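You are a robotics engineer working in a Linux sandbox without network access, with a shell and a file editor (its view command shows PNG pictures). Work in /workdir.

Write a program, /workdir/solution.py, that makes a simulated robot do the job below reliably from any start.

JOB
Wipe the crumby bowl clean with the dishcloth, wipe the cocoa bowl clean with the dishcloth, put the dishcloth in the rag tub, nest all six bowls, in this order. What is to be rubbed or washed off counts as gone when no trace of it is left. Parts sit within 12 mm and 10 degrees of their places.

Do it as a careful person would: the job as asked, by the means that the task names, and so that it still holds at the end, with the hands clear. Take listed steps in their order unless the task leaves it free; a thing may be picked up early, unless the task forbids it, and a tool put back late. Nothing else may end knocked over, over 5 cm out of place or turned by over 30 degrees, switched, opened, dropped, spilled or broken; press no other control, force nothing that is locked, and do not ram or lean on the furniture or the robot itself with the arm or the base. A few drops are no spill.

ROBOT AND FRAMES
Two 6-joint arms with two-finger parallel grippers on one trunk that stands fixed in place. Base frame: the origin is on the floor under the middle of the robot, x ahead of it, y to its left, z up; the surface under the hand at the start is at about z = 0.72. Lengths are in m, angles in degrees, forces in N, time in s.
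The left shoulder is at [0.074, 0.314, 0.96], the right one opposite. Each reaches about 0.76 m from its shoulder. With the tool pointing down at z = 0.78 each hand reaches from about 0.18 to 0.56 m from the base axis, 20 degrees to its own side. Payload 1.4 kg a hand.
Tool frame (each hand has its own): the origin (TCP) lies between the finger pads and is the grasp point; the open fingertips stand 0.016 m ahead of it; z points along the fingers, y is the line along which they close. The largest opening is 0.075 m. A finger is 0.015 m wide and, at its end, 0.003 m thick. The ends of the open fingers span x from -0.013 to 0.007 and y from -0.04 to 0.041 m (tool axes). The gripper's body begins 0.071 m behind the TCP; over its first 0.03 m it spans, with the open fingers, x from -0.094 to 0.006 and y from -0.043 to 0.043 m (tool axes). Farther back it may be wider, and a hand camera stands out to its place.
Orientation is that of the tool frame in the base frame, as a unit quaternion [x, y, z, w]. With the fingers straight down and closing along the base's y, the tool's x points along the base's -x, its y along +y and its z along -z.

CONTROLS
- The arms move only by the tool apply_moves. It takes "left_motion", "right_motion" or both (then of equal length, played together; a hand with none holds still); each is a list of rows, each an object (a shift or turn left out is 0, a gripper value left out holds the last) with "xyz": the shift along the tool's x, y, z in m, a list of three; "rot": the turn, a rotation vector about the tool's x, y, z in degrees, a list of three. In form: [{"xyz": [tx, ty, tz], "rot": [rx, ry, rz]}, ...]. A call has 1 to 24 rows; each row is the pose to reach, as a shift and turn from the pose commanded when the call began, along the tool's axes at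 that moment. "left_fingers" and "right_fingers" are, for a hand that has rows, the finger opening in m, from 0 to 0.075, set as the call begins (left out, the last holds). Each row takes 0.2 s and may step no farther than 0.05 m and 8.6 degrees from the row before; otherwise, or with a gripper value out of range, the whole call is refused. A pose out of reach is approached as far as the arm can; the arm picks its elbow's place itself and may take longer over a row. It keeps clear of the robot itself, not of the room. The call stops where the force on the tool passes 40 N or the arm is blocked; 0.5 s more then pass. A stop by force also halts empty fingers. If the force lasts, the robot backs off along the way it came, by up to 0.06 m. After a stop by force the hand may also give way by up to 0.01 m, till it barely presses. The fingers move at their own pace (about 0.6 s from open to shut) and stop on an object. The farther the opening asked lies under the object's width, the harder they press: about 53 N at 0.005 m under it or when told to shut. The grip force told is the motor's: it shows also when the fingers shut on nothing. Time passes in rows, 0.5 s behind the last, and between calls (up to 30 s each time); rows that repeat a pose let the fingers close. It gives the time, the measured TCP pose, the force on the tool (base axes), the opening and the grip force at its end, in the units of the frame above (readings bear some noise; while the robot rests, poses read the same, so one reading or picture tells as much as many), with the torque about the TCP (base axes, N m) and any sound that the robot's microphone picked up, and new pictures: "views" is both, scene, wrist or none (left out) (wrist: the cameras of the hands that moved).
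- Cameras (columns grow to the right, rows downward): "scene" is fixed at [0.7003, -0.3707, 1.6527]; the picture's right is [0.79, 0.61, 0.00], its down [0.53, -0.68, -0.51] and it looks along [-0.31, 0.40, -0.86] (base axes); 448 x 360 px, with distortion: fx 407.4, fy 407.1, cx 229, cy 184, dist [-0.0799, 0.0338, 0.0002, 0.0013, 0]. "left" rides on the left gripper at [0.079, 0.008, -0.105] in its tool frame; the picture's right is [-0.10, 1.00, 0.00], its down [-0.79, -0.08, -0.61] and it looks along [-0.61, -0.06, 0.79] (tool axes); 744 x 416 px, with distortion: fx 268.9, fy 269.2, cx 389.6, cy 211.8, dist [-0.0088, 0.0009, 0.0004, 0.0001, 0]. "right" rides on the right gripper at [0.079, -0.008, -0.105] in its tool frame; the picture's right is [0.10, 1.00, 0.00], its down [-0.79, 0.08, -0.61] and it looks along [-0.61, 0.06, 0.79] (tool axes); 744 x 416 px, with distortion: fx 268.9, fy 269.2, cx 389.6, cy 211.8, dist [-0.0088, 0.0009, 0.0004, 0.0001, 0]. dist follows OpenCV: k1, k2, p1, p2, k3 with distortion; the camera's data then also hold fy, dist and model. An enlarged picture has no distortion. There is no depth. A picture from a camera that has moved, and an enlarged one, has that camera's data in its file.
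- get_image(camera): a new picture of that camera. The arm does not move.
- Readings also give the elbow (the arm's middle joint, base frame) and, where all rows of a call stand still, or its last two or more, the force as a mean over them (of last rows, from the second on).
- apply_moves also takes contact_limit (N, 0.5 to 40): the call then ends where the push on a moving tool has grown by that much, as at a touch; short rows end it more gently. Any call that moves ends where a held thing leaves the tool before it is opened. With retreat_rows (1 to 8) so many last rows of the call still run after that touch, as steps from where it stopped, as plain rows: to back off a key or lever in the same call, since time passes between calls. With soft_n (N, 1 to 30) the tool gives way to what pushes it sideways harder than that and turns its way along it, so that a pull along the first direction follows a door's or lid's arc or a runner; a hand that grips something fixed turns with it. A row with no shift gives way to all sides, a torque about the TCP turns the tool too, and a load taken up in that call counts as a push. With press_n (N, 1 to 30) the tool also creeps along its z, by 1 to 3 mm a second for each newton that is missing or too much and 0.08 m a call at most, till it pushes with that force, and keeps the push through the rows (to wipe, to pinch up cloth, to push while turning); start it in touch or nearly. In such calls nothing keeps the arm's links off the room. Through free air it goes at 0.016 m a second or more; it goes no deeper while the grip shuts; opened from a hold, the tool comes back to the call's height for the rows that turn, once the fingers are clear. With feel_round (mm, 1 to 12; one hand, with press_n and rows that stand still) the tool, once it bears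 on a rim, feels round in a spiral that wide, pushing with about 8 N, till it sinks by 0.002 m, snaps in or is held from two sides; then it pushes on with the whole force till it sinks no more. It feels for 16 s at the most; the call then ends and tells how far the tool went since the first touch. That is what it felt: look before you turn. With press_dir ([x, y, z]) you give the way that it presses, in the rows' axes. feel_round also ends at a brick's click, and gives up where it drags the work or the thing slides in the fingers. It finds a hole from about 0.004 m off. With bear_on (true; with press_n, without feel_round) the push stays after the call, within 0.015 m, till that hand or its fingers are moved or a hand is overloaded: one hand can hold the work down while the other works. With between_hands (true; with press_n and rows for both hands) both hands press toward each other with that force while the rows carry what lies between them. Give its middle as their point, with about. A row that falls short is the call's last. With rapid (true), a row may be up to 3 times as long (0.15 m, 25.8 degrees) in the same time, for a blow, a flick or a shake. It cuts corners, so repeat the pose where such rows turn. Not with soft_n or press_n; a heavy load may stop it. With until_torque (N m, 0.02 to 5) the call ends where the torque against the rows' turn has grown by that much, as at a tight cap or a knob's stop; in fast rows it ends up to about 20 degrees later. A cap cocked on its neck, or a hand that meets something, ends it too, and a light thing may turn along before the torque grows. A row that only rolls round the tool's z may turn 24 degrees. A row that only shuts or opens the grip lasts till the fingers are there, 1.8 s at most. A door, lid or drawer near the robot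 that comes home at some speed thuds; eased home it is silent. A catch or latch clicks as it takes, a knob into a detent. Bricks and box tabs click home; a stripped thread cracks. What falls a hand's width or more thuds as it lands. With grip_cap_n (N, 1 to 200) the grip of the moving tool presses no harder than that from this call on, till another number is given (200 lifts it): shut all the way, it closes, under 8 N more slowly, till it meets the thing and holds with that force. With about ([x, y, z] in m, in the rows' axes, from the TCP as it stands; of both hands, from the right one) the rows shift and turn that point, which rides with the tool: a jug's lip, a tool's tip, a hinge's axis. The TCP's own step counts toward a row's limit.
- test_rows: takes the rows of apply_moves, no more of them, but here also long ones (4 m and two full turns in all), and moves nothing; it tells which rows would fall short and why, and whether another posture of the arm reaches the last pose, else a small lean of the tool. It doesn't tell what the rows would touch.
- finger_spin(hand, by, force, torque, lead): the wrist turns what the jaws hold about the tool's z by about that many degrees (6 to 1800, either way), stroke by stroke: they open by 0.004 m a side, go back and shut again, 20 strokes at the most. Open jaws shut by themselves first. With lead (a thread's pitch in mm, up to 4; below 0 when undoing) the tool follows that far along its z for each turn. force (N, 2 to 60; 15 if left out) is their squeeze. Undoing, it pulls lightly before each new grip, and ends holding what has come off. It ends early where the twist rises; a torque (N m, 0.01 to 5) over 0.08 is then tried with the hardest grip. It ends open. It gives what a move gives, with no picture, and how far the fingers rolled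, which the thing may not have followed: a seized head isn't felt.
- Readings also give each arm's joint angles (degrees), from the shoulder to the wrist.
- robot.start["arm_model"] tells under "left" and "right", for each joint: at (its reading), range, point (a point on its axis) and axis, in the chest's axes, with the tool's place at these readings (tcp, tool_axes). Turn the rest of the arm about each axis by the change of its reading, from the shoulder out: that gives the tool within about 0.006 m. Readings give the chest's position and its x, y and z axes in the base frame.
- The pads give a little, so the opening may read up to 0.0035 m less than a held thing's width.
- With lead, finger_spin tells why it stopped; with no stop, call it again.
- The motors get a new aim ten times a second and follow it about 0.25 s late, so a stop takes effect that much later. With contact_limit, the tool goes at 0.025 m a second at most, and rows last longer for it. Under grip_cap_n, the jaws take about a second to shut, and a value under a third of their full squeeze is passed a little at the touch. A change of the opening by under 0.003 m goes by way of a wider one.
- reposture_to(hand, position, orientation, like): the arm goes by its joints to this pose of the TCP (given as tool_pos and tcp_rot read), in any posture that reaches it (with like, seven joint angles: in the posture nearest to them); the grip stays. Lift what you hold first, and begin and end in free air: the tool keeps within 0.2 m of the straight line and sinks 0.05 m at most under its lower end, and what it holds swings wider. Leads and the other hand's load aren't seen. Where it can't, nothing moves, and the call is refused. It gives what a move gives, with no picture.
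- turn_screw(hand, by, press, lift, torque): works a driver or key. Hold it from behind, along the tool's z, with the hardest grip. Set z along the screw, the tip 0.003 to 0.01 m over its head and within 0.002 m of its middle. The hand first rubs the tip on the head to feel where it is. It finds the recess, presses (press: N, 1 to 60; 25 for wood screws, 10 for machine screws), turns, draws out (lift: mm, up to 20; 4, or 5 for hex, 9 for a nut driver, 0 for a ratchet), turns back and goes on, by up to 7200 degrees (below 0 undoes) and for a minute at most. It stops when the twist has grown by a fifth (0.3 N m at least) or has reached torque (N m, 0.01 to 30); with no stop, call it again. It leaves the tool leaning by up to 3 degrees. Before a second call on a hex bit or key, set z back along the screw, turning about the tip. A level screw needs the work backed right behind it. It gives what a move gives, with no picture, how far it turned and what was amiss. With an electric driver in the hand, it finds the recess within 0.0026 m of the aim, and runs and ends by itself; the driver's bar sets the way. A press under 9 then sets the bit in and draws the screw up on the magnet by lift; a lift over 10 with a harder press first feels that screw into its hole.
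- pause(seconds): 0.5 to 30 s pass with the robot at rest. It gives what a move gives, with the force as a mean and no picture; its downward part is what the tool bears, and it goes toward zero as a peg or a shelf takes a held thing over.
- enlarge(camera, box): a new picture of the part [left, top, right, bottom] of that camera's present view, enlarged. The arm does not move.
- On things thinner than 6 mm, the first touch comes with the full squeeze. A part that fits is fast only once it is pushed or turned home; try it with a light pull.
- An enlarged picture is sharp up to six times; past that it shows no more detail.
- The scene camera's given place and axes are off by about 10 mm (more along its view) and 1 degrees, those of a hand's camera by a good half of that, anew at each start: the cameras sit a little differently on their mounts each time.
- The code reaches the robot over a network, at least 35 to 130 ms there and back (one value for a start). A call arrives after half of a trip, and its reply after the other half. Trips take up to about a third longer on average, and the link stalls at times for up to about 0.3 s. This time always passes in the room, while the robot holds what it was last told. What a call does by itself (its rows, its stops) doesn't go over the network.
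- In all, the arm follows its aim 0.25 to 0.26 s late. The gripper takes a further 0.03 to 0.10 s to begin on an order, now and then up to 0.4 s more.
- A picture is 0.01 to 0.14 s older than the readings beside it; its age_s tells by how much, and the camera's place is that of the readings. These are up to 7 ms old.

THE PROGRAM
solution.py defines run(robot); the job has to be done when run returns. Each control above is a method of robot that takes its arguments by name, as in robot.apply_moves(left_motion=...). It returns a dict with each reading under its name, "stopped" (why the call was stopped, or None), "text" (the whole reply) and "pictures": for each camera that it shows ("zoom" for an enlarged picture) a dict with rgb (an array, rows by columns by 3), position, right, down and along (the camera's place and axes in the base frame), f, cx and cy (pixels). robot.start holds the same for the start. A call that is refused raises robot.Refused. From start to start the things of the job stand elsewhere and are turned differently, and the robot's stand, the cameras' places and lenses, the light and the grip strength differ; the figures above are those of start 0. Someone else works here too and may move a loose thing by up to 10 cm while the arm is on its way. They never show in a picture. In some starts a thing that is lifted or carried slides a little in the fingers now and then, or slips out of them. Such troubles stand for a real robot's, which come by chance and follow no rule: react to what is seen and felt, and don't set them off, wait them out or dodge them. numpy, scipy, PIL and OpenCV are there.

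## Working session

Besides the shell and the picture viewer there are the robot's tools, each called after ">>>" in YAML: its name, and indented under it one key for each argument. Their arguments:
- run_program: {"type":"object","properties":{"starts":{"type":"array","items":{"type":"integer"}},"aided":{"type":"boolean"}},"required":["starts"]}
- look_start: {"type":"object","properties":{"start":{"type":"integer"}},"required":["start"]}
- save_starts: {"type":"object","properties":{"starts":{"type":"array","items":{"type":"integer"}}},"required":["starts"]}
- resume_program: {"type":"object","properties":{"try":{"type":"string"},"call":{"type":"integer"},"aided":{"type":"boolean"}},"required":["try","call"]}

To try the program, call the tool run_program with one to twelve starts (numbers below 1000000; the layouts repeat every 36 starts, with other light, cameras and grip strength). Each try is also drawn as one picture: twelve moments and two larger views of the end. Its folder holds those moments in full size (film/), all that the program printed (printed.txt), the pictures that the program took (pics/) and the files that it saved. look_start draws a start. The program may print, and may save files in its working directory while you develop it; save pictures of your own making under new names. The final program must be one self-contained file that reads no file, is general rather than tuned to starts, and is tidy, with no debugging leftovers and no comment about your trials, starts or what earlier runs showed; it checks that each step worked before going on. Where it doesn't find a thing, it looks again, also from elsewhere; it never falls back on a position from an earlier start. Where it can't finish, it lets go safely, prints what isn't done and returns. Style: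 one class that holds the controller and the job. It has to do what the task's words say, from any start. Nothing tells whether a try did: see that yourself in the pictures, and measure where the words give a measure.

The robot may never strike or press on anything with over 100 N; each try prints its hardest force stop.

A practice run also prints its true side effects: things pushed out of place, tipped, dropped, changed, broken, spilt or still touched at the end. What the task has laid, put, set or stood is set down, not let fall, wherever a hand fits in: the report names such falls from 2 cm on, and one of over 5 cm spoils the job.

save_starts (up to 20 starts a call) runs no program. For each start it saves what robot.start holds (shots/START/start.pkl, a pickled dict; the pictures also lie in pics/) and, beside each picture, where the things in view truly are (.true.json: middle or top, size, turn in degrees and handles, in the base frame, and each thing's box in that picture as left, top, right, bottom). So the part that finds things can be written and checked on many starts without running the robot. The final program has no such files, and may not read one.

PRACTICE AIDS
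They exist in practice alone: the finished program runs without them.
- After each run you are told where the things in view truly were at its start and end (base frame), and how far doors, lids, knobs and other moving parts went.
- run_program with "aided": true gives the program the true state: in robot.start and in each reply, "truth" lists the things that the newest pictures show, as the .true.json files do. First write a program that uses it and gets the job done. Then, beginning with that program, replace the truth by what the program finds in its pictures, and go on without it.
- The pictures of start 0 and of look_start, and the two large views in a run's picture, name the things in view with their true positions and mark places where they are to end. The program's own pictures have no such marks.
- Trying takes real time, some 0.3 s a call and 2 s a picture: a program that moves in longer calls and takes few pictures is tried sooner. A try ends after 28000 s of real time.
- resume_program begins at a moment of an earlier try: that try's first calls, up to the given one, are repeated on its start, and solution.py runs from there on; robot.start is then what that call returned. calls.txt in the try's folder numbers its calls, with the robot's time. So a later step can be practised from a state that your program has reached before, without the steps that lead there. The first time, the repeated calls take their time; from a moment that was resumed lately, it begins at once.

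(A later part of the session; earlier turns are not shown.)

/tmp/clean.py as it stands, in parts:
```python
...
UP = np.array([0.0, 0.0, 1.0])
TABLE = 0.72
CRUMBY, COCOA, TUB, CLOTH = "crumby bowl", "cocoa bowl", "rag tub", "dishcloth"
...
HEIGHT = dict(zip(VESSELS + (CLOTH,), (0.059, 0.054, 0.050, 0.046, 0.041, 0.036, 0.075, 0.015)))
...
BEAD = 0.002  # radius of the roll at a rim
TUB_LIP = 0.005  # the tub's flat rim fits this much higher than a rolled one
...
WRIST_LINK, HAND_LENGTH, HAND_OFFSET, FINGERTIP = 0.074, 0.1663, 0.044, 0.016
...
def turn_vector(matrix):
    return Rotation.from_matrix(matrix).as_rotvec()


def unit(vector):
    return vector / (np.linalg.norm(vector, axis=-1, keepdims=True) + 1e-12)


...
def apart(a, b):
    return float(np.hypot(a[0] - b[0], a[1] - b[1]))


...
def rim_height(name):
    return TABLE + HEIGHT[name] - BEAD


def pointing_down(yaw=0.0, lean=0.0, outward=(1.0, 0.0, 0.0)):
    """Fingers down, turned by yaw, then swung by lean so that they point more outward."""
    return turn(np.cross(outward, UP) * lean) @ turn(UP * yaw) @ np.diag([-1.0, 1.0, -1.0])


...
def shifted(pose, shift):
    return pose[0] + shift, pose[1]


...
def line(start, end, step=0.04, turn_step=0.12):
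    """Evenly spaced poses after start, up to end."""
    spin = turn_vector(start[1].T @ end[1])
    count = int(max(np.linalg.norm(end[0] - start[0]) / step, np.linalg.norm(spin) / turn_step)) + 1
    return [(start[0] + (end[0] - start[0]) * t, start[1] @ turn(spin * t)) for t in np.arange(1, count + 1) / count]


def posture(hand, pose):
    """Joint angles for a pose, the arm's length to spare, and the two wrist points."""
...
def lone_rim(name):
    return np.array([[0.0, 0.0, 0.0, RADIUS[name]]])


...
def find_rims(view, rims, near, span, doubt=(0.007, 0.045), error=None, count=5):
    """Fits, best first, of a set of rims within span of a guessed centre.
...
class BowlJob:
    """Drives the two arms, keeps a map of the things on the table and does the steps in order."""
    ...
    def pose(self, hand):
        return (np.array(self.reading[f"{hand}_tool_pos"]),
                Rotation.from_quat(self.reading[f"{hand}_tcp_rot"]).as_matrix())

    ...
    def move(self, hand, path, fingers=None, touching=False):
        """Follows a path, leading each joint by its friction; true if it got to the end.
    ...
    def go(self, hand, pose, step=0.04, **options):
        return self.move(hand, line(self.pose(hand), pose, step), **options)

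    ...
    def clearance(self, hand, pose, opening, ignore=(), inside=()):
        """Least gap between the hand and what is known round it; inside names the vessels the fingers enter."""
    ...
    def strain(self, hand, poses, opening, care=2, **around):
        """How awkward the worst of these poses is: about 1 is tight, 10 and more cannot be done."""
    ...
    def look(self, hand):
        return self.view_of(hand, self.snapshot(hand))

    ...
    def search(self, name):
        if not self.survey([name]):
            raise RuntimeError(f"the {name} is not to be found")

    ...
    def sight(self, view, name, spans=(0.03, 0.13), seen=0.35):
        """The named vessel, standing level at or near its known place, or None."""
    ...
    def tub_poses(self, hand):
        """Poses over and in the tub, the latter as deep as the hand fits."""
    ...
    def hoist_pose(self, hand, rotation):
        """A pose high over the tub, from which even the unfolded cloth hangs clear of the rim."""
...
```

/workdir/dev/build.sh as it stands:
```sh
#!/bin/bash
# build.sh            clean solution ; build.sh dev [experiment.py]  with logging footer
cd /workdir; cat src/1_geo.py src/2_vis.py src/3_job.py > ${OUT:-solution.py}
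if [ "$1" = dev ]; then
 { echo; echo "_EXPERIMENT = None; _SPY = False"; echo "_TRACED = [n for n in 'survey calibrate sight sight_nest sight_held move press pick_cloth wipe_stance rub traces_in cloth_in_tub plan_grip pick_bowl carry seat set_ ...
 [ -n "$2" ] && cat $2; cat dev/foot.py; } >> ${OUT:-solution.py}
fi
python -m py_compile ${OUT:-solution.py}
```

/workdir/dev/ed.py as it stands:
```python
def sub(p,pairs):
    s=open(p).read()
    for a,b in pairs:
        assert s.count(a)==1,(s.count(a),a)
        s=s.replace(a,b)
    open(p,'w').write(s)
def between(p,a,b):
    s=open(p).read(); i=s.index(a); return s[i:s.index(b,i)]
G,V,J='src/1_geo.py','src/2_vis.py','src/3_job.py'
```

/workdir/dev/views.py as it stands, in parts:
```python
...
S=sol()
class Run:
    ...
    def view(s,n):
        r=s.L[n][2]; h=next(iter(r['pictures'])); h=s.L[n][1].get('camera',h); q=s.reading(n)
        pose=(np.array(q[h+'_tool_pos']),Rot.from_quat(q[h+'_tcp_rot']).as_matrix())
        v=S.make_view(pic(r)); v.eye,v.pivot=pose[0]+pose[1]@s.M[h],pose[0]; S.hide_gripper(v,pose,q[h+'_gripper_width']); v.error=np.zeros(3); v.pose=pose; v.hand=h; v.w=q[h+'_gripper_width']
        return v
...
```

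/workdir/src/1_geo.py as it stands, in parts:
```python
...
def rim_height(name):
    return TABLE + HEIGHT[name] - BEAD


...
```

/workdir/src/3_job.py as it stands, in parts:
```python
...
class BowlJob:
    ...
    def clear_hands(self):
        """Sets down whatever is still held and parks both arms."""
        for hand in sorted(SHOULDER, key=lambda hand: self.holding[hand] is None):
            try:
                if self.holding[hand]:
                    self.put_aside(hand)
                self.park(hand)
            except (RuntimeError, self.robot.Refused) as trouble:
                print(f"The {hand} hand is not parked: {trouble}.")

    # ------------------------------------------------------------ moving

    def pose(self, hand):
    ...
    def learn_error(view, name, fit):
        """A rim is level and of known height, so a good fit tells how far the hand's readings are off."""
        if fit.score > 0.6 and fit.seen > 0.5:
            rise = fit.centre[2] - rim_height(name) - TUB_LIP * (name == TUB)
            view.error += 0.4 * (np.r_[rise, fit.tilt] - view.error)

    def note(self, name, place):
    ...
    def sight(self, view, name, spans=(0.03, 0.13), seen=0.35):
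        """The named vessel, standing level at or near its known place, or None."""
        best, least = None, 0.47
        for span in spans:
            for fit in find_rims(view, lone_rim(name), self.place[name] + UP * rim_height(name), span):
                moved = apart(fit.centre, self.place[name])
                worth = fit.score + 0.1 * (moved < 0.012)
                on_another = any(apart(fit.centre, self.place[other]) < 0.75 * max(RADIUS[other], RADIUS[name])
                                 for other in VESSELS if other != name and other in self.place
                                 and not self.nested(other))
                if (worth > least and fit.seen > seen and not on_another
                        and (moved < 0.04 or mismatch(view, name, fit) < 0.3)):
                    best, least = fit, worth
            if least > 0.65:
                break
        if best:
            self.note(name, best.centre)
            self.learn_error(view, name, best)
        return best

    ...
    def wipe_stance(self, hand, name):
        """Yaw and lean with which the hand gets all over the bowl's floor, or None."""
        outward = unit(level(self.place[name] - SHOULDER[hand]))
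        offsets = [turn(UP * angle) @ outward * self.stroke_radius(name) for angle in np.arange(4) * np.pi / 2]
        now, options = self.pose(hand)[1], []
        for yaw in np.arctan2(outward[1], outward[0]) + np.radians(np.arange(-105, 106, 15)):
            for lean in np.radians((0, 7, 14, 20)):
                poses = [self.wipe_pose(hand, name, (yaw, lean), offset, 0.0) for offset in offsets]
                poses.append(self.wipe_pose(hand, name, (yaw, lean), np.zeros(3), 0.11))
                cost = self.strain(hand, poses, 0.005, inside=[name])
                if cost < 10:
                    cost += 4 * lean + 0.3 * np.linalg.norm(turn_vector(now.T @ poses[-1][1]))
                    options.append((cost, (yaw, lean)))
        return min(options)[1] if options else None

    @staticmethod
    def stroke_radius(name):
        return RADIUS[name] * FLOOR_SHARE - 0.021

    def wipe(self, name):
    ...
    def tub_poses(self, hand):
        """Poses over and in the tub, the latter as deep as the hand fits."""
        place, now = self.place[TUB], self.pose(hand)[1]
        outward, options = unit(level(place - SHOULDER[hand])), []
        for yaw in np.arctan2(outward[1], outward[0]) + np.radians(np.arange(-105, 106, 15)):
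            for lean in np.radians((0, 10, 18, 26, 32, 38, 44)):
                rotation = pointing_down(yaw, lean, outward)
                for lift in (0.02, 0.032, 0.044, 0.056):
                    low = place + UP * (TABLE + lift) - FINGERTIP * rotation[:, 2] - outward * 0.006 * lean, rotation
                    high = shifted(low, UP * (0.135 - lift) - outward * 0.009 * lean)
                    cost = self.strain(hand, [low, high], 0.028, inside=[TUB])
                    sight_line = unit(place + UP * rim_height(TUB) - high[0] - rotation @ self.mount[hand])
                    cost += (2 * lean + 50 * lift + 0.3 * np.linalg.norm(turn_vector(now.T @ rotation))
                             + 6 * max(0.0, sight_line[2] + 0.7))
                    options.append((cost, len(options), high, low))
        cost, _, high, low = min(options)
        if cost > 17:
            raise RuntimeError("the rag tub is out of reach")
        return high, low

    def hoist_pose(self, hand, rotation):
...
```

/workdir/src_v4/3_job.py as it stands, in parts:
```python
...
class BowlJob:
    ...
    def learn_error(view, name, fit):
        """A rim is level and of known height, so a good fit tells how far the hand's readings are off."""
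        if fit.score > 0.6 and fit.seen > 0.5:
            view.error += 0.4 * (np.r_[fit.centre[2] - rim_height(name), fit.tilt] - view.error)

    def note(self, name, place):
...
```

```bash
cd /workdir && PYTHONPATH=dev python - <<'E'
from ed import *
sub(G,[("    return TABLE + HEIGHT[name] - BEAD\n","    return TABLE + HEIGHT[name] - BEAD + TUB_LIP * (name == TUB)\n")])
sub(J,[("""            rise = fit.centre[2] - rim_height(name) - TUB_LIP * (name == TUB)
            view.error += 0.4 * (np.r_[rise, fit.tilt] - view.error)
""","""            view.error += 0.4 * (np.r_[fit.centre[2] - rim_height(name), fit.tilt] - view.error)
"""),
('''        """The named vessel, standing level at or near its known place, or None."""
        best, least = None, 0.47
        for span in spans:
            for fit in find_rims(view, lone_rim(name), self.place[name] + UP * rim_height(name), span):
                moved = apart(fit.centre, self.place[name])
                worth = fit.score + 0.1 * (moved < 0.012)
''','''        """The named vessel, standing level at or near its known place, or None; farther off it must fit better.

        The arm stretches to get over the tub, and then reads its height less well.
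        """
        best, least, doubt = None, 0.47, (0.013 if name == TUB else 0.007, 0.045)
        for span in spans:
            for fit in find_rims(view, lone_rim(name), self.place[name] + UP * rim_height(name), span, doubt):
                moved = apart(fit.centre, self.place[name])
                worth = fit.score + 0.1 * (moved < 0.012) - 0.1 * (moved > 0.05)
'''),
('''        """Poses over and in the tub, the latter as deep as the hand fits."""''','''        """Poses over and in the tub, the latter as deep as the hand fits; both None if it is out of reach."""'''),
('''        if cost > 17:
            raise RuntimeError("the rag tub is out of reach")
        return high, low
''','''        return (high, low) if cost < 17 else (None, None)
'''),
('''            if self.holding[hand]:
                top = self.hoist_pose(hand, high[1])
                self.move(hand, line(self.pose(hand), top) + [top] * 2 + line(top, high, 0.025))
                self.sight(self.look(hand), TUB)
            if self.holding[hand] and apart(self.place[TUB], expected) < 0.02:
                self.go(hand, shifted(low, self.place[TUB] - expected + UP * self.error[hand][0]), 0.02,
                        touching=True)
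''','''            if high is None:
                self.search(TUB)
            if high is None or not self.holding[hand]:
                continue
            top = self.hoist_pose(hand, high[1])
            self.move(hand, line(self.pose(hand), top) + [top] * 2 + line(top, high, 0.025))
            fit = self.sight(self.look(hand), TUB)
            if self.holding[hand] and apart(self.place[TUB], expected) < 0.02:
                rise = np.clip(fit.centre[2] - rim_height(TUB) if fit else self.error[hand][0], -0.01, 0.02)
                self.go(hand, shifted(low, self.place[TUB] - expected + UP * rise), 0.02, touching=True)
''')])
E
grep -n "TUB_LIP" dev/*.py | grep -v solution_026; cat > dev/t_reach.py <<'E'
import sys; sys.path.insert(0,'dev')
from views import *
class Rb: start={'right_tool_pos':[.4,-.3,.9],'right_tcp_rot':[0,1,0,0]}
J=S.BowlJob(Rb); J.mount['right']=np.array([.079,-.008,-.105])
for x in np.arange(.66,.83,.015):
    J.place={S.TUB:np.array([x,-.295,0])}; h,l=J.tub_poses('right')
    if h is None: print(round(x,3),None); continue
    print(round(x,3),'lean',round(np.degrees(np.arccos(-l[1][2,2]))),'tipz',round((l[0]+.016*l[1][:,2])[2]-.72,3),'spare',[round(S.posture('right',p).spare*1000) for p in (h,l)],'gap',round(J.clearance('right',l,.028,inside=[S.TUB])*1000),'roll',round(np.degrees(S.posture('right',l).angles[5])))
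E
OMP_NUM_THREADS=1 python dev/t_reach.py
```

```text
0.66 lean 32 tipz 0.02 spare [24, 38] gap 15 roll 0
0.675 lean 38 tipz 0.032 spare [38, 48] gap 17 roll 0
0.69 lean 38 tipz 0.032 spare [23, 33] gap 17 roll 0
0.705 lean 44 tipz 0.032 spare [36, 42] gap 12 roll 0
0.72 lean 44 tipz 0.032 spare [22, 27] gap 12 roll 0
0.735 lean 44 tipz 0.056 spare [17, 20] gap 6 roll -43
0.75 lean 38 tipz 0.02 spare [3, 6] gap -62 roll 87
0.765 lean 38 tipz 0.02 spare [-2, 0] gap -68 roll 102
0.78 lean 44 tipz 0.02 spare [-2, -4] gap -67 roll 87
0.795 None
0.81 None
0.825 None
```

```bash
cd /workdir; PYTHONPATH=dev python - <<'E'
from ed import *
sub(J,[('''        for yaw in np.arctan2(outward[1], outward[0]) + np.radians(np.arange(-105, 106, 15)):
            for lean in np.radians((0, 10, 18, 26, 32, 38, 44)):
                rotation = pointing_down(yaw, lean, outward)
                for lift in (0.02, 0.032, 0.044, 0.056):
                    low = place + UP * (TABLE + lift) - FINGERTIP * rotation[:, 2] - outward * 0.006 * lean, rotation
                    high = shifted(low, UP * (0.135 - lift) - outward * 0.009 * lean)
                    cost = self.strain(hand, [low, high], 0.028, inside=[TUB])
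                    sight_line = unit(place + UP * rim_height(TUB) - high[0] - rotation @ self.mount[hand])
                    cost += (2 * lean + 50 * lift + 0.3 * np.linalg.norm(turn_vector(now.T @ rotation))
                             + 6 * max(0.0, sight_line[2] + 0.7))
                    options.append((cost, len(options), high, low))
        cost, _, high, low = min(options)
        return (high, low) if cost < 17 else (None, None)
''','''        yaws = np.arctan2(outward[1], outward[0]) + np.radians(np.arange(-105, 106, 15))
        for yaw, lean in product(yaws, np.radians((0, 10, 18, 26, 32, 38, 44, 50, 56, 62))):
            rotation = pointing_down(yaw, lean, outward)
            for lift in (0.02, 0.032, 0.044, 0.056, 0.068):
                low = place + UP * (TABLE + lift) - FINGERTIP * rotation[:, 2] - outward * 0.014 * lean ** 2, rotation
                high = shifted(low, UP * (max(0.135, 0.17 * lean) - lift) - outward * 0.009 * lean)
                cost = self.strain(hand, [low, high], 0.028, inside=[TUB])
                if cost < 10:
                    sight_line = unit(place + UP * rim_height(TUB) - high[0] - rotation @ self.mount[hand])
                    cost += (2 * lean + 50 * lift + 0.3 * np.linalg.norm(turn_vector(now.T @ rotation))
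                             + 6 * max(0.0, sight_line[2] + 0.7))
                    options.append((cost, len(options), high, low))
        return min(options)[2:] if options else (None, None)
''')])
E
sed -i 's/np.arange(.66,.83,.015)/np.r_[.5,.6,np.arange(.66,.85,.015)]/' dev/t_reach.py; sed -i "s/,'roll',/,'look',round(np.degrees(np.arcsin(-S.unit(J.place[S.TUB]+S.UP*.798-h[0]-h[1]@J.mount['right'])[2]))),'roll',/" dev/t_reach.py; time OMP_NUM_THREADS=1 python dev/t_reach.py; OMP_NUM_THREADS=1 python dev/t_tub.py $(ls runs | grep -E '^02[125]_') | tail -32
```

```text
0.5 lean 10 tipz 0.02 spare [71, 96] gap 21 look 58 roll 0
0.6 lean 26 tipz 0.02 spare [53, 71] gap 21 look 45 roll 0
0.66 lean 32 tipz 0.02 spare [25, 39] gap 15 look 40 roll 0
0.675 lean 38 tipz 0.02 spare [40, 50] gap 8 look 35 roll 0
0.69 lean 38 tipz 0.02 spare [25, 35] gap 8 look 35 roll 0
0.705 lean 38 tipz 0.068 spare [30, 34] gap 18 look 45 roll -57
0.72 lean 44 tipz 0.032 spare [25, 31] gap 9 look 30 roll 0
0.735 lean 44 tipz 0.068 spare [36, 37] gap 10 look 45 roll -72
0.75 lean 44 tipz 0.068 spare [22, 22] gap 10 look 45 roll -72
0.765 lean 50 tipz 0.068 spare [30, 29] gap 5 look 44 roll -72
0.78 lean 62 tipz 0.068 spare [37, 38] gap 15 look 29 roll 0
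0.795 lean 62 tipz 0.068 spare [22, 23] gap 15 look 29 roll 0
0.81 lean 62 tipz 0.068 spare [7, 8] gap 15 look 29 roll 0
0.825 None
0.84 None
run lean lift | tip out,side | cloth out,side | tub moved | z yaw size
[[ 158.    1.   35.   -3.    2.    0.    2.    0.    0.   17. -105.]
 [ 167.   10.   23.   -5.    2.   -8.    3.    0.    0.   17.    0.]
 [ 149.   10.   21.   -6.   -1.   -4.   -2.    0.    0.   19.   -0.]
 [ 166.   10.   17.   -3.    3.   -2.    2.    0.    0.   15.    0.]
 [ 165.   10.   18.   -4.   -1.   -1.    0.    0.    0.   17.   -0.]
 [ 154.   10.   23.    1.    5.   -1.    5.    0.    0.   16.    0.]
 [ 161.   10.   20.   -1.    2.   -1.   -1.    0.    0.   18.    0.]
 [ 159.   11.   18.    1.   -1.    3.    1.    0.    0.   16.   -1.]
 [ 160.   18.   20.   -3.    1.   -3.    3.    0.    0.   16.    0.]
 [ 155.   18.   21.   -3.    3.   -2.    4.    0.    0.   15.    0.]
 [ 156.   18.   13.    3.   -2.    1.    3.    0.    0.   15.   -0.]
 [ 164.   18.   19.    4.    1.    7.    2.    0.    0.   16.    1.]
 [ 163.   19.   19.    5.    2.    4.    1.    0.    0.   15.    0.]
 [ 144.   25.   22.   -8.    1.   -6.   -1.    0.    0.   20.   -0.]
 [ 143.   26.   23.   -1.    0.    6.    3.    0.    0.   20.    0.]
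 [ 148.   26.   21.   -2.   -1.    2.    1.    0.    0.   21.   -0.]
 [ 162.   26.   18.   -6.   -1.   -2.    4.    0.    0.   15.   -0.]
 [ 168.   32.   24.   -4.    5.    4.   -0.    0.    0.   17.    0.]
 [ 147.   32.   21.   -2.   -0.    2.    4.    0.    0.   16.   -0.]
 [ 150.   32.   21.   -4.    0.   -4.    3.    0.    0.   15.   -0.]
 [ 157.   34.   33.   10.   -3.    3.   -2.    0.    0.   17.    0.]
 [ 157.   37.   41.   -8.   -1.   -6.    3.    0.    0.   17.    0.]
 [ 169.   38.   29.   -2.   -3.    4.   -0.    0.    0.   17.   -0.]
 [ 152.   44.   40.   -5.    2.    7.   -2.    0.    0.   19.   -0.]
 [ 151.   44.   36.   -6.    5.    5.   -1.    0.    0.   18.    0.]
 [ 153.   44.   29.    1.   -2.    3.    0.    0.    0.   19.   -0.]
 [ 152.   44.   43.   -1.    3.    7.   -0.    0.    0.   17.   -0.]
 [ 145.   44.   57.   -7.   -0.   -1.   -2.    0.    0.   17.   55.]
 [ 146.   45.   50.    1.    2.    6.   -2.    0.    0.   21.    0.]]
real	0m4.529s
user	0m4.416s
sys	0m0.038s
```

```bash
cd /workdir && PYTHONPATH=dev python - <<'E'
from ed import *
sub(J,[("outward * 0.014 * lean ** 2","outward * 0.01 * lean ** 2"),
('''                    cost += (2 * lean + 50 * lift + 0.3 * np.linalg.norm(turn_vector(now.T @ rotation))
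                             + 6 * max(0.0, sight_line[2] + 0.7))
''','''                    cost += (2 * lean + 1000 * lift ** 2 + 0.3 * np.linalg.norm(turn_vector(now.T @ rotation))
                             + 6 * max(0.0, sight_line[2] + 0.7))
''')])
E
OMP_NUM_THREADS=1 python dev/t_reach.py; OMP_NUM_THREADS=1 python dev/fake.py 1 2 9 13 1002 2>&1 | tail -6 | cut -c1-160; dev/build.sh dev; awk 'length>120' src/*.py | wc -l
```

```text
0.5 lean 10 tipz 0.02 spare [71, 96] gap 21 look 58 roll 0
0.6 lean 26 tipz 0.02 spare [52, 70] gap 22 look 45 roll 0
0.66 lean 32 tipz 0.02 spare [24, 37] gap 15 look 40 roll 0
0.675 lean 38 tipz 0.02 spare [38, 49] gap 9 look 35 roll 0
0.69 lean 38 tipz 0.02 spare [24, 34] gap 9 look 35 roll 0
0.705 lean 44 tipz 0.032 spare [38, 43] gap 11 look 30 roll 0
0.72 lean 44 tipz 0.032 spare [23, 28] gap 11 look 30 roll 0
0.735 lean 50 tipz 0.032 spare [33, 37] gap 5 look 29 roll 0
0.75 lean 50 tipz 0.032 spare [18, 22] gap 5 look 29 roll 0
0.765 lean 56 tipz 0.044 spare [26, 28] gap 4 look 29 roll 0
0.78 lean 62 tipz 0.056 spare [32, 33] gap 10 look 29 roll 0
0.795 lean 62 tipz 0.056 spare [17, 18] gap 10 look 29 roll 0
0.81 lean 62 tipz 0.056 spare [4, 3] gap 5 look 30 roll -14
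0.825 None
0.84 None
1 cpu4 t274/50 n174 p66 free6.0  gap27  w20 Lr w0 Lr tub50/0.032 r0 r0 r0 n l0 n l0 n l0 n r0 n 
2 cpu5 t270/50 n171 p66 free4.0  gap27  w20 Lr w0 Lr tub50/0.032 l0 r0 l0 r0 r0 n l0 n l20 n l0 n r0 n 
9 cpu5 t271/50 n172 p66 free4.5  gap32  w20 Lr w0 Lr tub44/0.032 l0 l0 r0 n l0 n l0 n l0 n l0 n 
13 cpu5 t289/50 n177 p66 free6.0  gap22  w20 Lr w0 Lr tub38/0.020 l0 r0 l0 r0 r0 n l0 n l0 n l0 n r0 n 
1002 cpu7 t344/68 n207 p78 free0.6 wipe>hover_over>travel>move gap28  [crum moved [0.58 0.01]] [crum moved [0.56 0.09]] r0 [crum moved [0.63 0.11]] l0 crum->[0.
0
```

>>> run_program:
  starts: [218,74,146,253,254,289]
  aided: true

```text
start 218: the program ran to its end; ended at 340 s after 236 calls; force stops 0; side effects: none; picture: runs/030_start218/film.png
truly, at the start (base frame, m): dishcloth middle [0.415, -0.398, 0.725]; crumby bowl middle [0.563, -0.01, 0.75], turned -90.0 degrees; cocoa bowl middle [0.421, -0.231, 0.747], turned -93.0 degrees; rag tub top [0.736, -0.295, 0.724], turned -72.0 degrees; prep bowl middle [0.445, 0.186, 0.745], turned -93.0 degrees; prep bowl middle [0.8, 0.214, 0.743], turned -128.0 degrees; prep bowl middle [0.442, 0.38, 0.74], turned -35.0 degrees; prep bowl middle [0.379, 0.024, 0.738], turned -81.0 degrees
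truly, at the end (base frame, m): dishcloth middle [0.714, -0.301, 0.737]; crumby bowl middle [0.565, -0.026, 0.75], turned -46.0 degrees; cocoa bowl middle [0.568, -0.02, 0.749], turned -91.0 degrees; rag tub top [0.729, -0.299, 0.724], turned -67.0 degrees; prep bowl middle [0.566, -0.023, 0.749], turned -94.0 degrees; prep bowl middle [0.563, -0.023, 0.749], turned -134.0 degrees; prep bowl middle [0.566, -0.026, 0.749], turned -99.0 degrees; prep bowl middle [0.569, -0.022, 0.749], turned -79.0 degrees
truly, parts that move: pastry box lid flap turns from 90 (shut) to 0 (open) degrees: 0 at the start, 0 to 0 on the way, 0 at the end; pastry box left lid wing turns from 90 (shut) to 0 (open) degrees: 0 at the start, 0 to 0 on the way, 0 at the end; pastry box lid turns from 90 (shut) to 0 (open) degrees: 0 at the start, 0 to 0 on the way, 0 at the end; pastry box right lid wing turns from 90 (shut) to 0 (open) degrees: 0 at the start, 0 to 0 on the way, 0 at the end
All steps are done.

start 74: the program ran to its end; ended at 297 s after 214 calls; force stops 0; side effects: none; picture: runs/030_start74/film.png
truly, at the start (base frame, m): dishcloth middle [0.415, -0.398, 0.725]; crumby bowl middle [0.563, -0.01, 0.75], turned -90.0 degrees; cocoa bowl middle [0.421, -0.231, 0.747], turned -93.0 degrees; rag tub top [0.736, -0.295, 0.724], turned -72.0 degrees; prep bowl middle [0.445, 0.186, 0.745], turned -93.0 degrees; prep bowl middle [0.8, 0.214, 0.743], turned -128.0 degrees; prep bowl middle [0.442, 0.38, 0.74], turned -35.0 degrees; prep bowl middle [0.379, 0.024, 0.738], turned -81.0 degrees
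truly, at the end (base frame, m): dishcloth middle [0.732, -0.297, 0.735]; crumby bowl middle [0.579, -0.02, 0.75], turned -60.0 degrees; cocoa bowl middle [0.578, -0.017, 0.749], turned -92.0 degrees; rag tub top [0.73, -0.295, 0.724], turned -72.0 degrees; prep bowl middle [0.578, -0.021, 0.749], turned -95.0 degrees; prep bowl middle [0.579, -0.02, 0.749], turned -131.0 degrees; prep bowl middle [0.582, -0.022, 0.749], turned -100.0 degrees; prep bowl middle [0.583, -0.018, 0.749], turned -82.0 degrees
truly, parts that move: pastry box lid flap turns from 90 (shut) to 0 (open) degrees: 0 at the start, 0 to 0 on the way, 0 at the end; pastry box left lid wing turns from 90 (shut) to 0 (open) degrees: 0 at the start, 0 to 0 on the way, 0 at the end; pastry box lid turns from 90 (shut) to 0 (open) degrees: 0 at the start, 0 to 0 on the way, 0 at the end; pastry box right lid wing turns from 90 (shut) to 0 (open) degrees: 0 at the start, 0 to 0 on the way, 0 at the end
All steps are done.

start 146: the program ran to its end; ended at 370 s after 268 calls; force stops 0; side effects: none; picture: runs/030_start146/film.png
truly, at the start (base frame, m): dishcloth middle [0.415, -0.398, 0.725]; crumby bowl middle [0.563, -0.01, 0.75], turned -90.0 degrees; cocoa bowl middle [0.421, -0.231, 0.747], turned -93.0 degrees; rag tub top [0.736, -0.295, 0.724], turned -72.0 degrees; prep bowl middle [0.445, 0.186, 0.745], turned -93.0 degrees; prep bowl middle [0.8, 0.214, 0.743], turned -128.0 degrees; prep bowl middle [0.442, 0.38, 0.74], turned -35.0 degrees; prep bowl middle [0.379, 0.024, 0.738], turned -81.0 degrees
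truly, at the end (base frame, m): dishcloth middle [0.731, -0.294, 0.74]; crumby bowl middle [0.572, 0.008, 0.75], turned -90.0 degrees; cocoa bowl middle [0.567, 0.01, 0.749], turned -96.0 degrees; rag tub top [0.73, -0.296, 0.724], turned -72.0 degrees; prep bowl middle [0.568, 0.011, 0.749], turned -111.0 degrees; prep bowl middle [0.571, 0.011, 0.749], turned -131.0 degrees; prep bowl middle [0.569, 0.008, 0.749], turned -104.0 degrees; prep bowl middle [0.569, 0.005, 0.749], turned -77.0 degrees
truly, parts that move: pastry box lid flap turns from 90 (shut) to 0 (open) degrees: 0 at the start, 0 to 0 on the way, 0 at the end; pastry box left lid wing turns from 90 (shut) to 0 (open) degrees: 0 at the start, 0 to 0 on the way, 0 at the end; pastry box lid turns from 90 (shut) to 0 (open) degrees: 0 at the start, 0 to 0 on the way, 0 at the end; pastry box right lid wing turns from 90 (shut) to 0 (open) degrees: 0 at the start, 0 to 0 on the way, 0 at the end
All steps are done.

start 253: the program ran to its end; ended at 348 s after 230 calls; force stops 0; side effects: none; picture: runs/030_start253/film.png
truly, at the start (base frame, m): dishcloth middle [0.415, -0.398, 0.725]; crumby bowl middle [0.563, -0.01, 0.75], turned -90.0 degrees; cocoa bowl middle [0.423, -0.229, 0.747], turned -86.0 degrees; rag tub top [0.745, -0.249, 0.724], turned -127.0 degrees; prep bowl middle [0.398, 0.196, 0.745], turned -93.0 degrees; prep bowl middle [0.603, 0.244, 0.743], turned 166.0 degrees; prep bowl middle [0.388, 0.411, 0.74], turned 35.0 degrees; prep bowl middle [0.367, -0.025, 0.738], turned -70.0 degrees
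truly, at the end (base frame, m): dishcloth middle [0.743, -0.244, 0.737]; crumby bowl middle [0.558, -0.038, 0.75], turned -54.0 degrees; cocoa bowl middle [0.559, -0.035, 0.749], turned -90.0 degrees; rag tub top [0.739, -0.246, 0.724], turned -130.0 degrees; prep bowl middle [0.556, -0.033, 0.749], turned -108.0 degrees; prep bowl middle [0.558, -0.034, 0.749], turned 170.0 degrees; prep bowl middle [0.556, -0.034, 0.749], turned -8.0 degrees; prep bowl middle [0.56, -0.032, 0.749], turned -91.0 degrees
truly, parts that move: pastry box lid flap turns from 90 (shut) to 0 (open) degrees: 0 at the start, 0 to 0 on the way, 0 at the end; pastry box left lid wing turns from 90 (shut) to 0 (open) degrees: 0 at the start, 0 to 0 on the way, 0 at the end; pastry box lid turns from 90 (shut) to 0 (open) degrees: 0 at the start, 0 to 0 on the way, 0 at the end; pastry box right lid wing turns from 90 (shut) to 0 (open) degrees: 0 at the start, 0 to 0 on the way, 0 at the end
All steps are done.

start 254: the program ran to its end; ended at 323 s after 230 calls; force stops 0; side effects: none; picture: runs/030_start254/film.png
truly, at the start (base frame, m): dishcloth middle [0.415, -0.398, 0.725]; crumby bowl middle [0.563, -0.01, 0.75], turned -90.0 degrees; cocoa bowl middle [0.421, -0.231, 0.747], turned -93.0 degrees; rag tub top [0.736, -0.295, 0.724], turned -72.0 degrees; prep bowl middle [0.445, 0.186, 0.745], turned -93.0 degrees; prep bowl middle [0.8, 0.214, 0.743], turned -128.0 degrees; prep bowl middle [0.442, 0.38, 0.74], turned -35.0 degrees; prep bowl middle [0.379, 0.024, 0.738], turned -81.0 degrees
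truly, at the end (base frame, m): dishcloth middle [0.736, -0.295, 0.735]; crumby bowl middle [0.57, -0.017, 0.75], turned -74.0 degrees; cocoa bowl middle [0.566, -0.011, 0.749], turned -75.0 degrees; rag tub top [0.733, -0.297, 0.724], turned -70.0 degrees; prep bowl middle [0.566, -0.013, 0.749], turned -116.0 degrees; prep bowl middle [0.569, -0.012, 0.749], turned -128.0 degrees; prep bowl middle [0.568, -0.014, 0.749], turned -94.0 degrees; prep bowl middle [0.572, -0.012, 0.749], turned -97.0 degrees
truly, parts that move: pastry box left lid wing turns from 90 (shut) to 0 (open) degrees: 0 at the start, 0 to 0 on the way, 0 at the end; pastry box lid flap turns from 90 (shut) to 0 (open) degrees: 0 at the start, 0 to 0 on the way, 0 at the end; pastry box lid turns from 90 (shut) to 0 (open) degrees: 0 at the start, 0 to 0 on the way, 0 at the end; pastry box right lid wing turns from 90 (shut) to 0 (open) degrees: 0 at the start, 0 to 0 on the way, 0 at the end
All steps are done.

start 289: the program ran to its end; ended at 353 s after 249 calls; force stops 0; side effects: none; picture: runs/030_start289/film.png
truly, at the start (base frame, m): dishcloth middle [0.415, -0.398, 0.725]; crumby bowl middle [0.563, -0.01, 0.75], turned -90.0 degrees; cocoa bowl middle [0.423, -0.229, 0.747], turned -86.0 degrees; rag tub top [0.745, -0.249, 0.724], turned -127.0 degrees; prep bowl middle [0.398, 0.196, 0.745], turned -93.0 degrees; prep bowl middle [0.603, 0.244, 0.743], turned 166.0 degrees; prep bowl middle [0.388, 0.411, 0.74], turned 35.0 degrees; prep bowl middle [0.367, -0.025, 0.738], turned -70.0 degrees
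truly, at the end (base frame, m): dishcloth middle [0.746, -0.243, 0.735]; crumby bowl middle [0.569, -0.031, 0.75], turned -64.0 degrees; cocoa bowl middle [0.569, -0.028, 0.749], turned -84.0 degrees; rag tub top [0.74, -0.246, 0.724], turned -129.0 degrees; prep bowl middle [0.571, -0.028, 0.749], turned -89.0 degrees; prep bowl middle [0.568, -0.029, 0.749], turned 122.0 degrees; prep bowl middle [0.568, -0.03, 0.749], turned -27.0 degrees; prep bowl middle [0.573, -0.03, 0.749], turned -94.0 degrees
truly, parts that move: pastry box lid flap turns from 90 (shut) to 0 (open) degrees: 0 at the start, 0 to 0 on the way, 0 at the end; pastry box left lid wing turns from 90 (shut) to 0 (open) degrees: 0 at the start, 0 to 0 on the way, 0 at the end; pastry box lid turns from 90 (shut) to 0 (open) degrees: 0 at the start, 0 to 0 on the way, 0 at the end; pastry box right lid wing turns from 90 (shut) to 0 (open) degrees: 0 at the start, 0 to 0 on the way, 0 at the end
All steps are done.
```

```bash
cd /workdir; OMP_NUM_THREADS=1 python dev/t_tub.py $(ls runs | grep -E '^030_'); for s in 218 74 253; do echo == $s; grep "press right [0-9]* " runs/030_start$s/dbg.txt | head -8 | awk '{printf "%s ",$NF}'; echo; sed -n '/wipe cocoa/,/stow_cloth/p' runs/030_start$s/dbg.txt | cut -c1-135 | grep -v "move left"; done
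```

```text
run lean lift | tip out,side | cloth out,side | tub moved | z yaw size
[[146.  50.  45. -11.   0.   1.   2.  -6.  -1.  20.   1.]
 [218.  50.  46. -11.  -3. -15.  -2.  -7.  -4.  17.   0.]
 [ 74.  50.  45. -11.   1.   2.  -2.  -6.   0.  15.  -0.]
 [254.  50.  46.  -8.   1.   3.   2.  -3.  -2.  15.   0.]
 [253.  50.  37.  -5.   0.   4.   2.  -6.   3.  17.  -0.]
 [289.  51.  38.  -3.   1.   6.   3.  -5.   3.  15.  -0.]]
== 218
w0.0602 w0.0034 w0.0029 w0.0029 w0.0029 w0.0027 w0.0027 w0.0027 
51-80 t149 wipe cocoa bowl -> True 
81-82 t156 move right -> True err[-4.5, 6.4, -13.6] z0.865 w0.0028 
83-83 t156 sight rag tub -> fit[741.2, -296.5, 805.6] tilt[-0.6, 3.7] s1.04 v0.40 err[5.2, -1.5, 12.1] E0,-0.3,4.4
83-84 t160 move right -> True err[3.1, -1.1, 0.4] z0.879 w0.0028 
85-85 t160 sight rag tub -> fit[733.8, -296.5, 810.7] tilt[0.6, 3.4] s0.95 v0.58 err[-2.2, -1.5, 17.2] E5,0.1,4.0
85-86 t162 move right -> True err[-0.7, -1.9, 1.4] z0.7764 w0.0028 
86-87 t164 let_go right 0.028 -> None TRUE [0.566, -0.026] 
87-88 t165 move right -> True err[0.5, -1.6, 0.6] z0.8792 w0.0274 
88-89 t169 move right -> True err[-0.8, 0.1, 1.1] z0.8953 w0.0749 
90-90 t169 sight rag tub -> fit[725.3, -302.6, 813.6] tilt[2.2, 3.6] s0.94 v0.92 err[-3.7, -3.6, 20.1] E9,0.9,3.8
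88-90 t169 cloth_in_tub right -> True 
80-90 t169 stow_cloth -> True 
== 74
w0.0601 w0.0047 w0.0043 w0.0045 w0.0046 w0.0045 w0.0045 w0.0045 
43-63 t115 wipe cocoa bowl -> True 
64-65 t123 move right -> True err[-2.1, 0.6, -12.2] z0.8664 w0.0038 
66-66 t123 sight rag tub -> fit[734.3, -292.4, 810.2] tilt[0.1, 2.7] s0.94 v0.69 err[-1.7, 2.6, 16.7] E6,-0.1,3.3
66-67 t127 move right -> True err[0.0, -0.1, -0.8] z0.8778 w0.0038 
68-68 t127 sight rag tub -> fit[734.7, -293.3, 811.0] tilt[0.2, 3.0] s0.96 v0.53 err[-1.3, 1.7, 17.5] E9,0.0,3.2
68-69 t129 move right -> True err[-1.7, -0.4, -0.3] z0.775 w0.0038 
69-70 t130 let_go right 0.028 -> None TRUE [0.577, -0.024] 
70-71 t131 move right -> True err[-0.7, -0.6, -4.1] z0.8745 w0.0275 
71-72 t135 move right -> True err[-0.9, -1.0, 2.1] z0.9023 w0.075 
73-73 t135 sight rag tub -> fit[726.0, -298.9, 813.6] tilt[1.4, 4.2] s0.92 v0.99 err[-4.0, -3.9, 20.1] E12,0.6,3.6
71-73 t135 cloth_in_tub right -> True 
63-73 t135 stow_cloth -> True 
== 253
w0.0602 w0.0075 w0.0072 w0.0072 w0.0072 w0.0069 w0.0069 w0.0069 
52-69 t135 wipe cocoa bowl -> True 
69-70 t140 move right -> True err[-0.5, -0.2, -4.6] z0.874 w0.0065 
71-71 t140 sight rag tub -> fit[744.6, -249.8, 797.7] tilt[-0.7, -1.2] s0.87 v0.51 err[-0.4, -0.8, 4.2] E-0,-0.3,-0.8
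71-72 t143 move right -> True err[0.2, 1.1, 2.6] z0.8812 w0.0065 
73-73 t143 sight rag tub -> fit[744.0, -250.2, 797.0] tilt[-0.8, -0.9] s0.98 v0.39 err[-1.0, -1.2, 3.5] E-0,-0.3,-0.8
73-74 t146 move right -> True err[3.5, 1.8, 5.4] z0.7667 w0.0065 
74-75 t148 let_go right 0.028 -> None TRUE [0.558, -0.038] 
75-76 t149 move right -> True err[1.2, 0.9, -5.1] z0.8735 w0.0275 
76-77 t153 move right -> True err[-0.7, -0.3, -0.4] z0.8998 w0.0751 
78-78 t153 sight rag tub -> fit[739.6, -252.7, 801.2] tilt[-0.5, -0.4] s0.99 v0.92 err[0.6, -6.7, 7.7] E1,-0.4,-0.6
76-78 t153 cloth_in_tub right -> True 
69-78 t153 stow_cloth -> True 
```

```bash
cd /workdir && PYTHONPATH=dev python - <<'E'
from ed import *
sub(J,[("outward * 0.01 * lean ** 2","outward * 0.006 * lean"),
("cost = self.strain(hand, [low, high], 0.028, inside=[TUB])","cost = self.strain(hand, [low, high], 0.028, care=6, inside=[TUB])")])
E
OMP_NUM_THREADS=1 python dev/t_reach.py
```

```text
0.5 lean 18 tipz 0.02 spare [109, 134] gap 28 look 51 roll 0
0.6 lean 18 tipz 0.02 spare [15, 34] gap 28 look 51 roll 0
0.66 lean 32 tipz 0.032 spare [24, 37] gap 22 look 40 roll 0
0.675 lean 38 tipz 0.032 spare [38, 48] gap 17 look 35 roll 0
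0.69 lean 38 tipz 0.032 spare [23, 33] gap 17 look 35 roll 0
0.705 lean 44 tipz 0.044 spare [36, 42] gap 18 look 30 roll 0
0.72 lean 44 tipz 0.044 spare [22, 27] gap 18 look 30 roll 0
0.735 lean 50 tipz 0.056 spare [30, 34] gap 22 look 29 roll 0
0.75 lean 50 tipz 0.056 spare [16, 19] gap 22 look 29 roll 0
0.765 lean 56 tipz 0.056 spare [22, 25] gap 16 look 30 roll 0
0.78 lean 62 tipz 0.068 spare [27, 28] gap 20 look 30 roll 0
0.795 lean 62 tipz 0.068 spare [12, 13] gap 20 look 30 roll 0
0.81 None
0.825 None
0.84 None
```

```bash
cd /workdir && sed -i 's/0.028, care=6, inside=\[TUB\]/0.028, care=4, inside=[TUB]/' src/3_job.py && OMP_NUM_THREADS=1 python dev/t_reach.py; dev/build.sh dev
```

```text
0.5 lean 10 tipz 0.02 spare [72, 96] gap 22 look 58 roll 0
0.6 lean 26 tipz 0.02 spare [53, 71] gap 21 look 45 roll 0
0.66 lean 32 tipz 0.032 spare [24, 37] gap 22 look 40 roll 0
0.675 lean 38 tipz 0.032 spare [38, 48] gap 17 look 35 roll 0
0.69 lean 38 tipz 0.032 spare [23, 33] gap 17 look 35 roll 0
0.705 lean 44 tipz 0.032 spare [36, 42] gap 12 look 30 roll 0
0.72 lean 44 tipz 0.032 spare [22, 27] gap 12 look 30 roll 0
0.735 lean 50 tipz 0.044 spare [30, 34] gap 12 look 29 roll 0
0.75 lean 50 tipz 0.044 spare [16, 19] gap 12 look 29 roll 0
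0.765 lean 56 tipz 0.056 spare [22, 25] gap 16 look 30 roll 0
0.78 lean 62 tipz 0.056 spare [27, 28] gap 10 look 30 roll 0
0.795 lean 62 tipz 0.056 spare [12, 13] gap 10 look 30 roll 0
0.81 None
0.825 None
0.84 None
```

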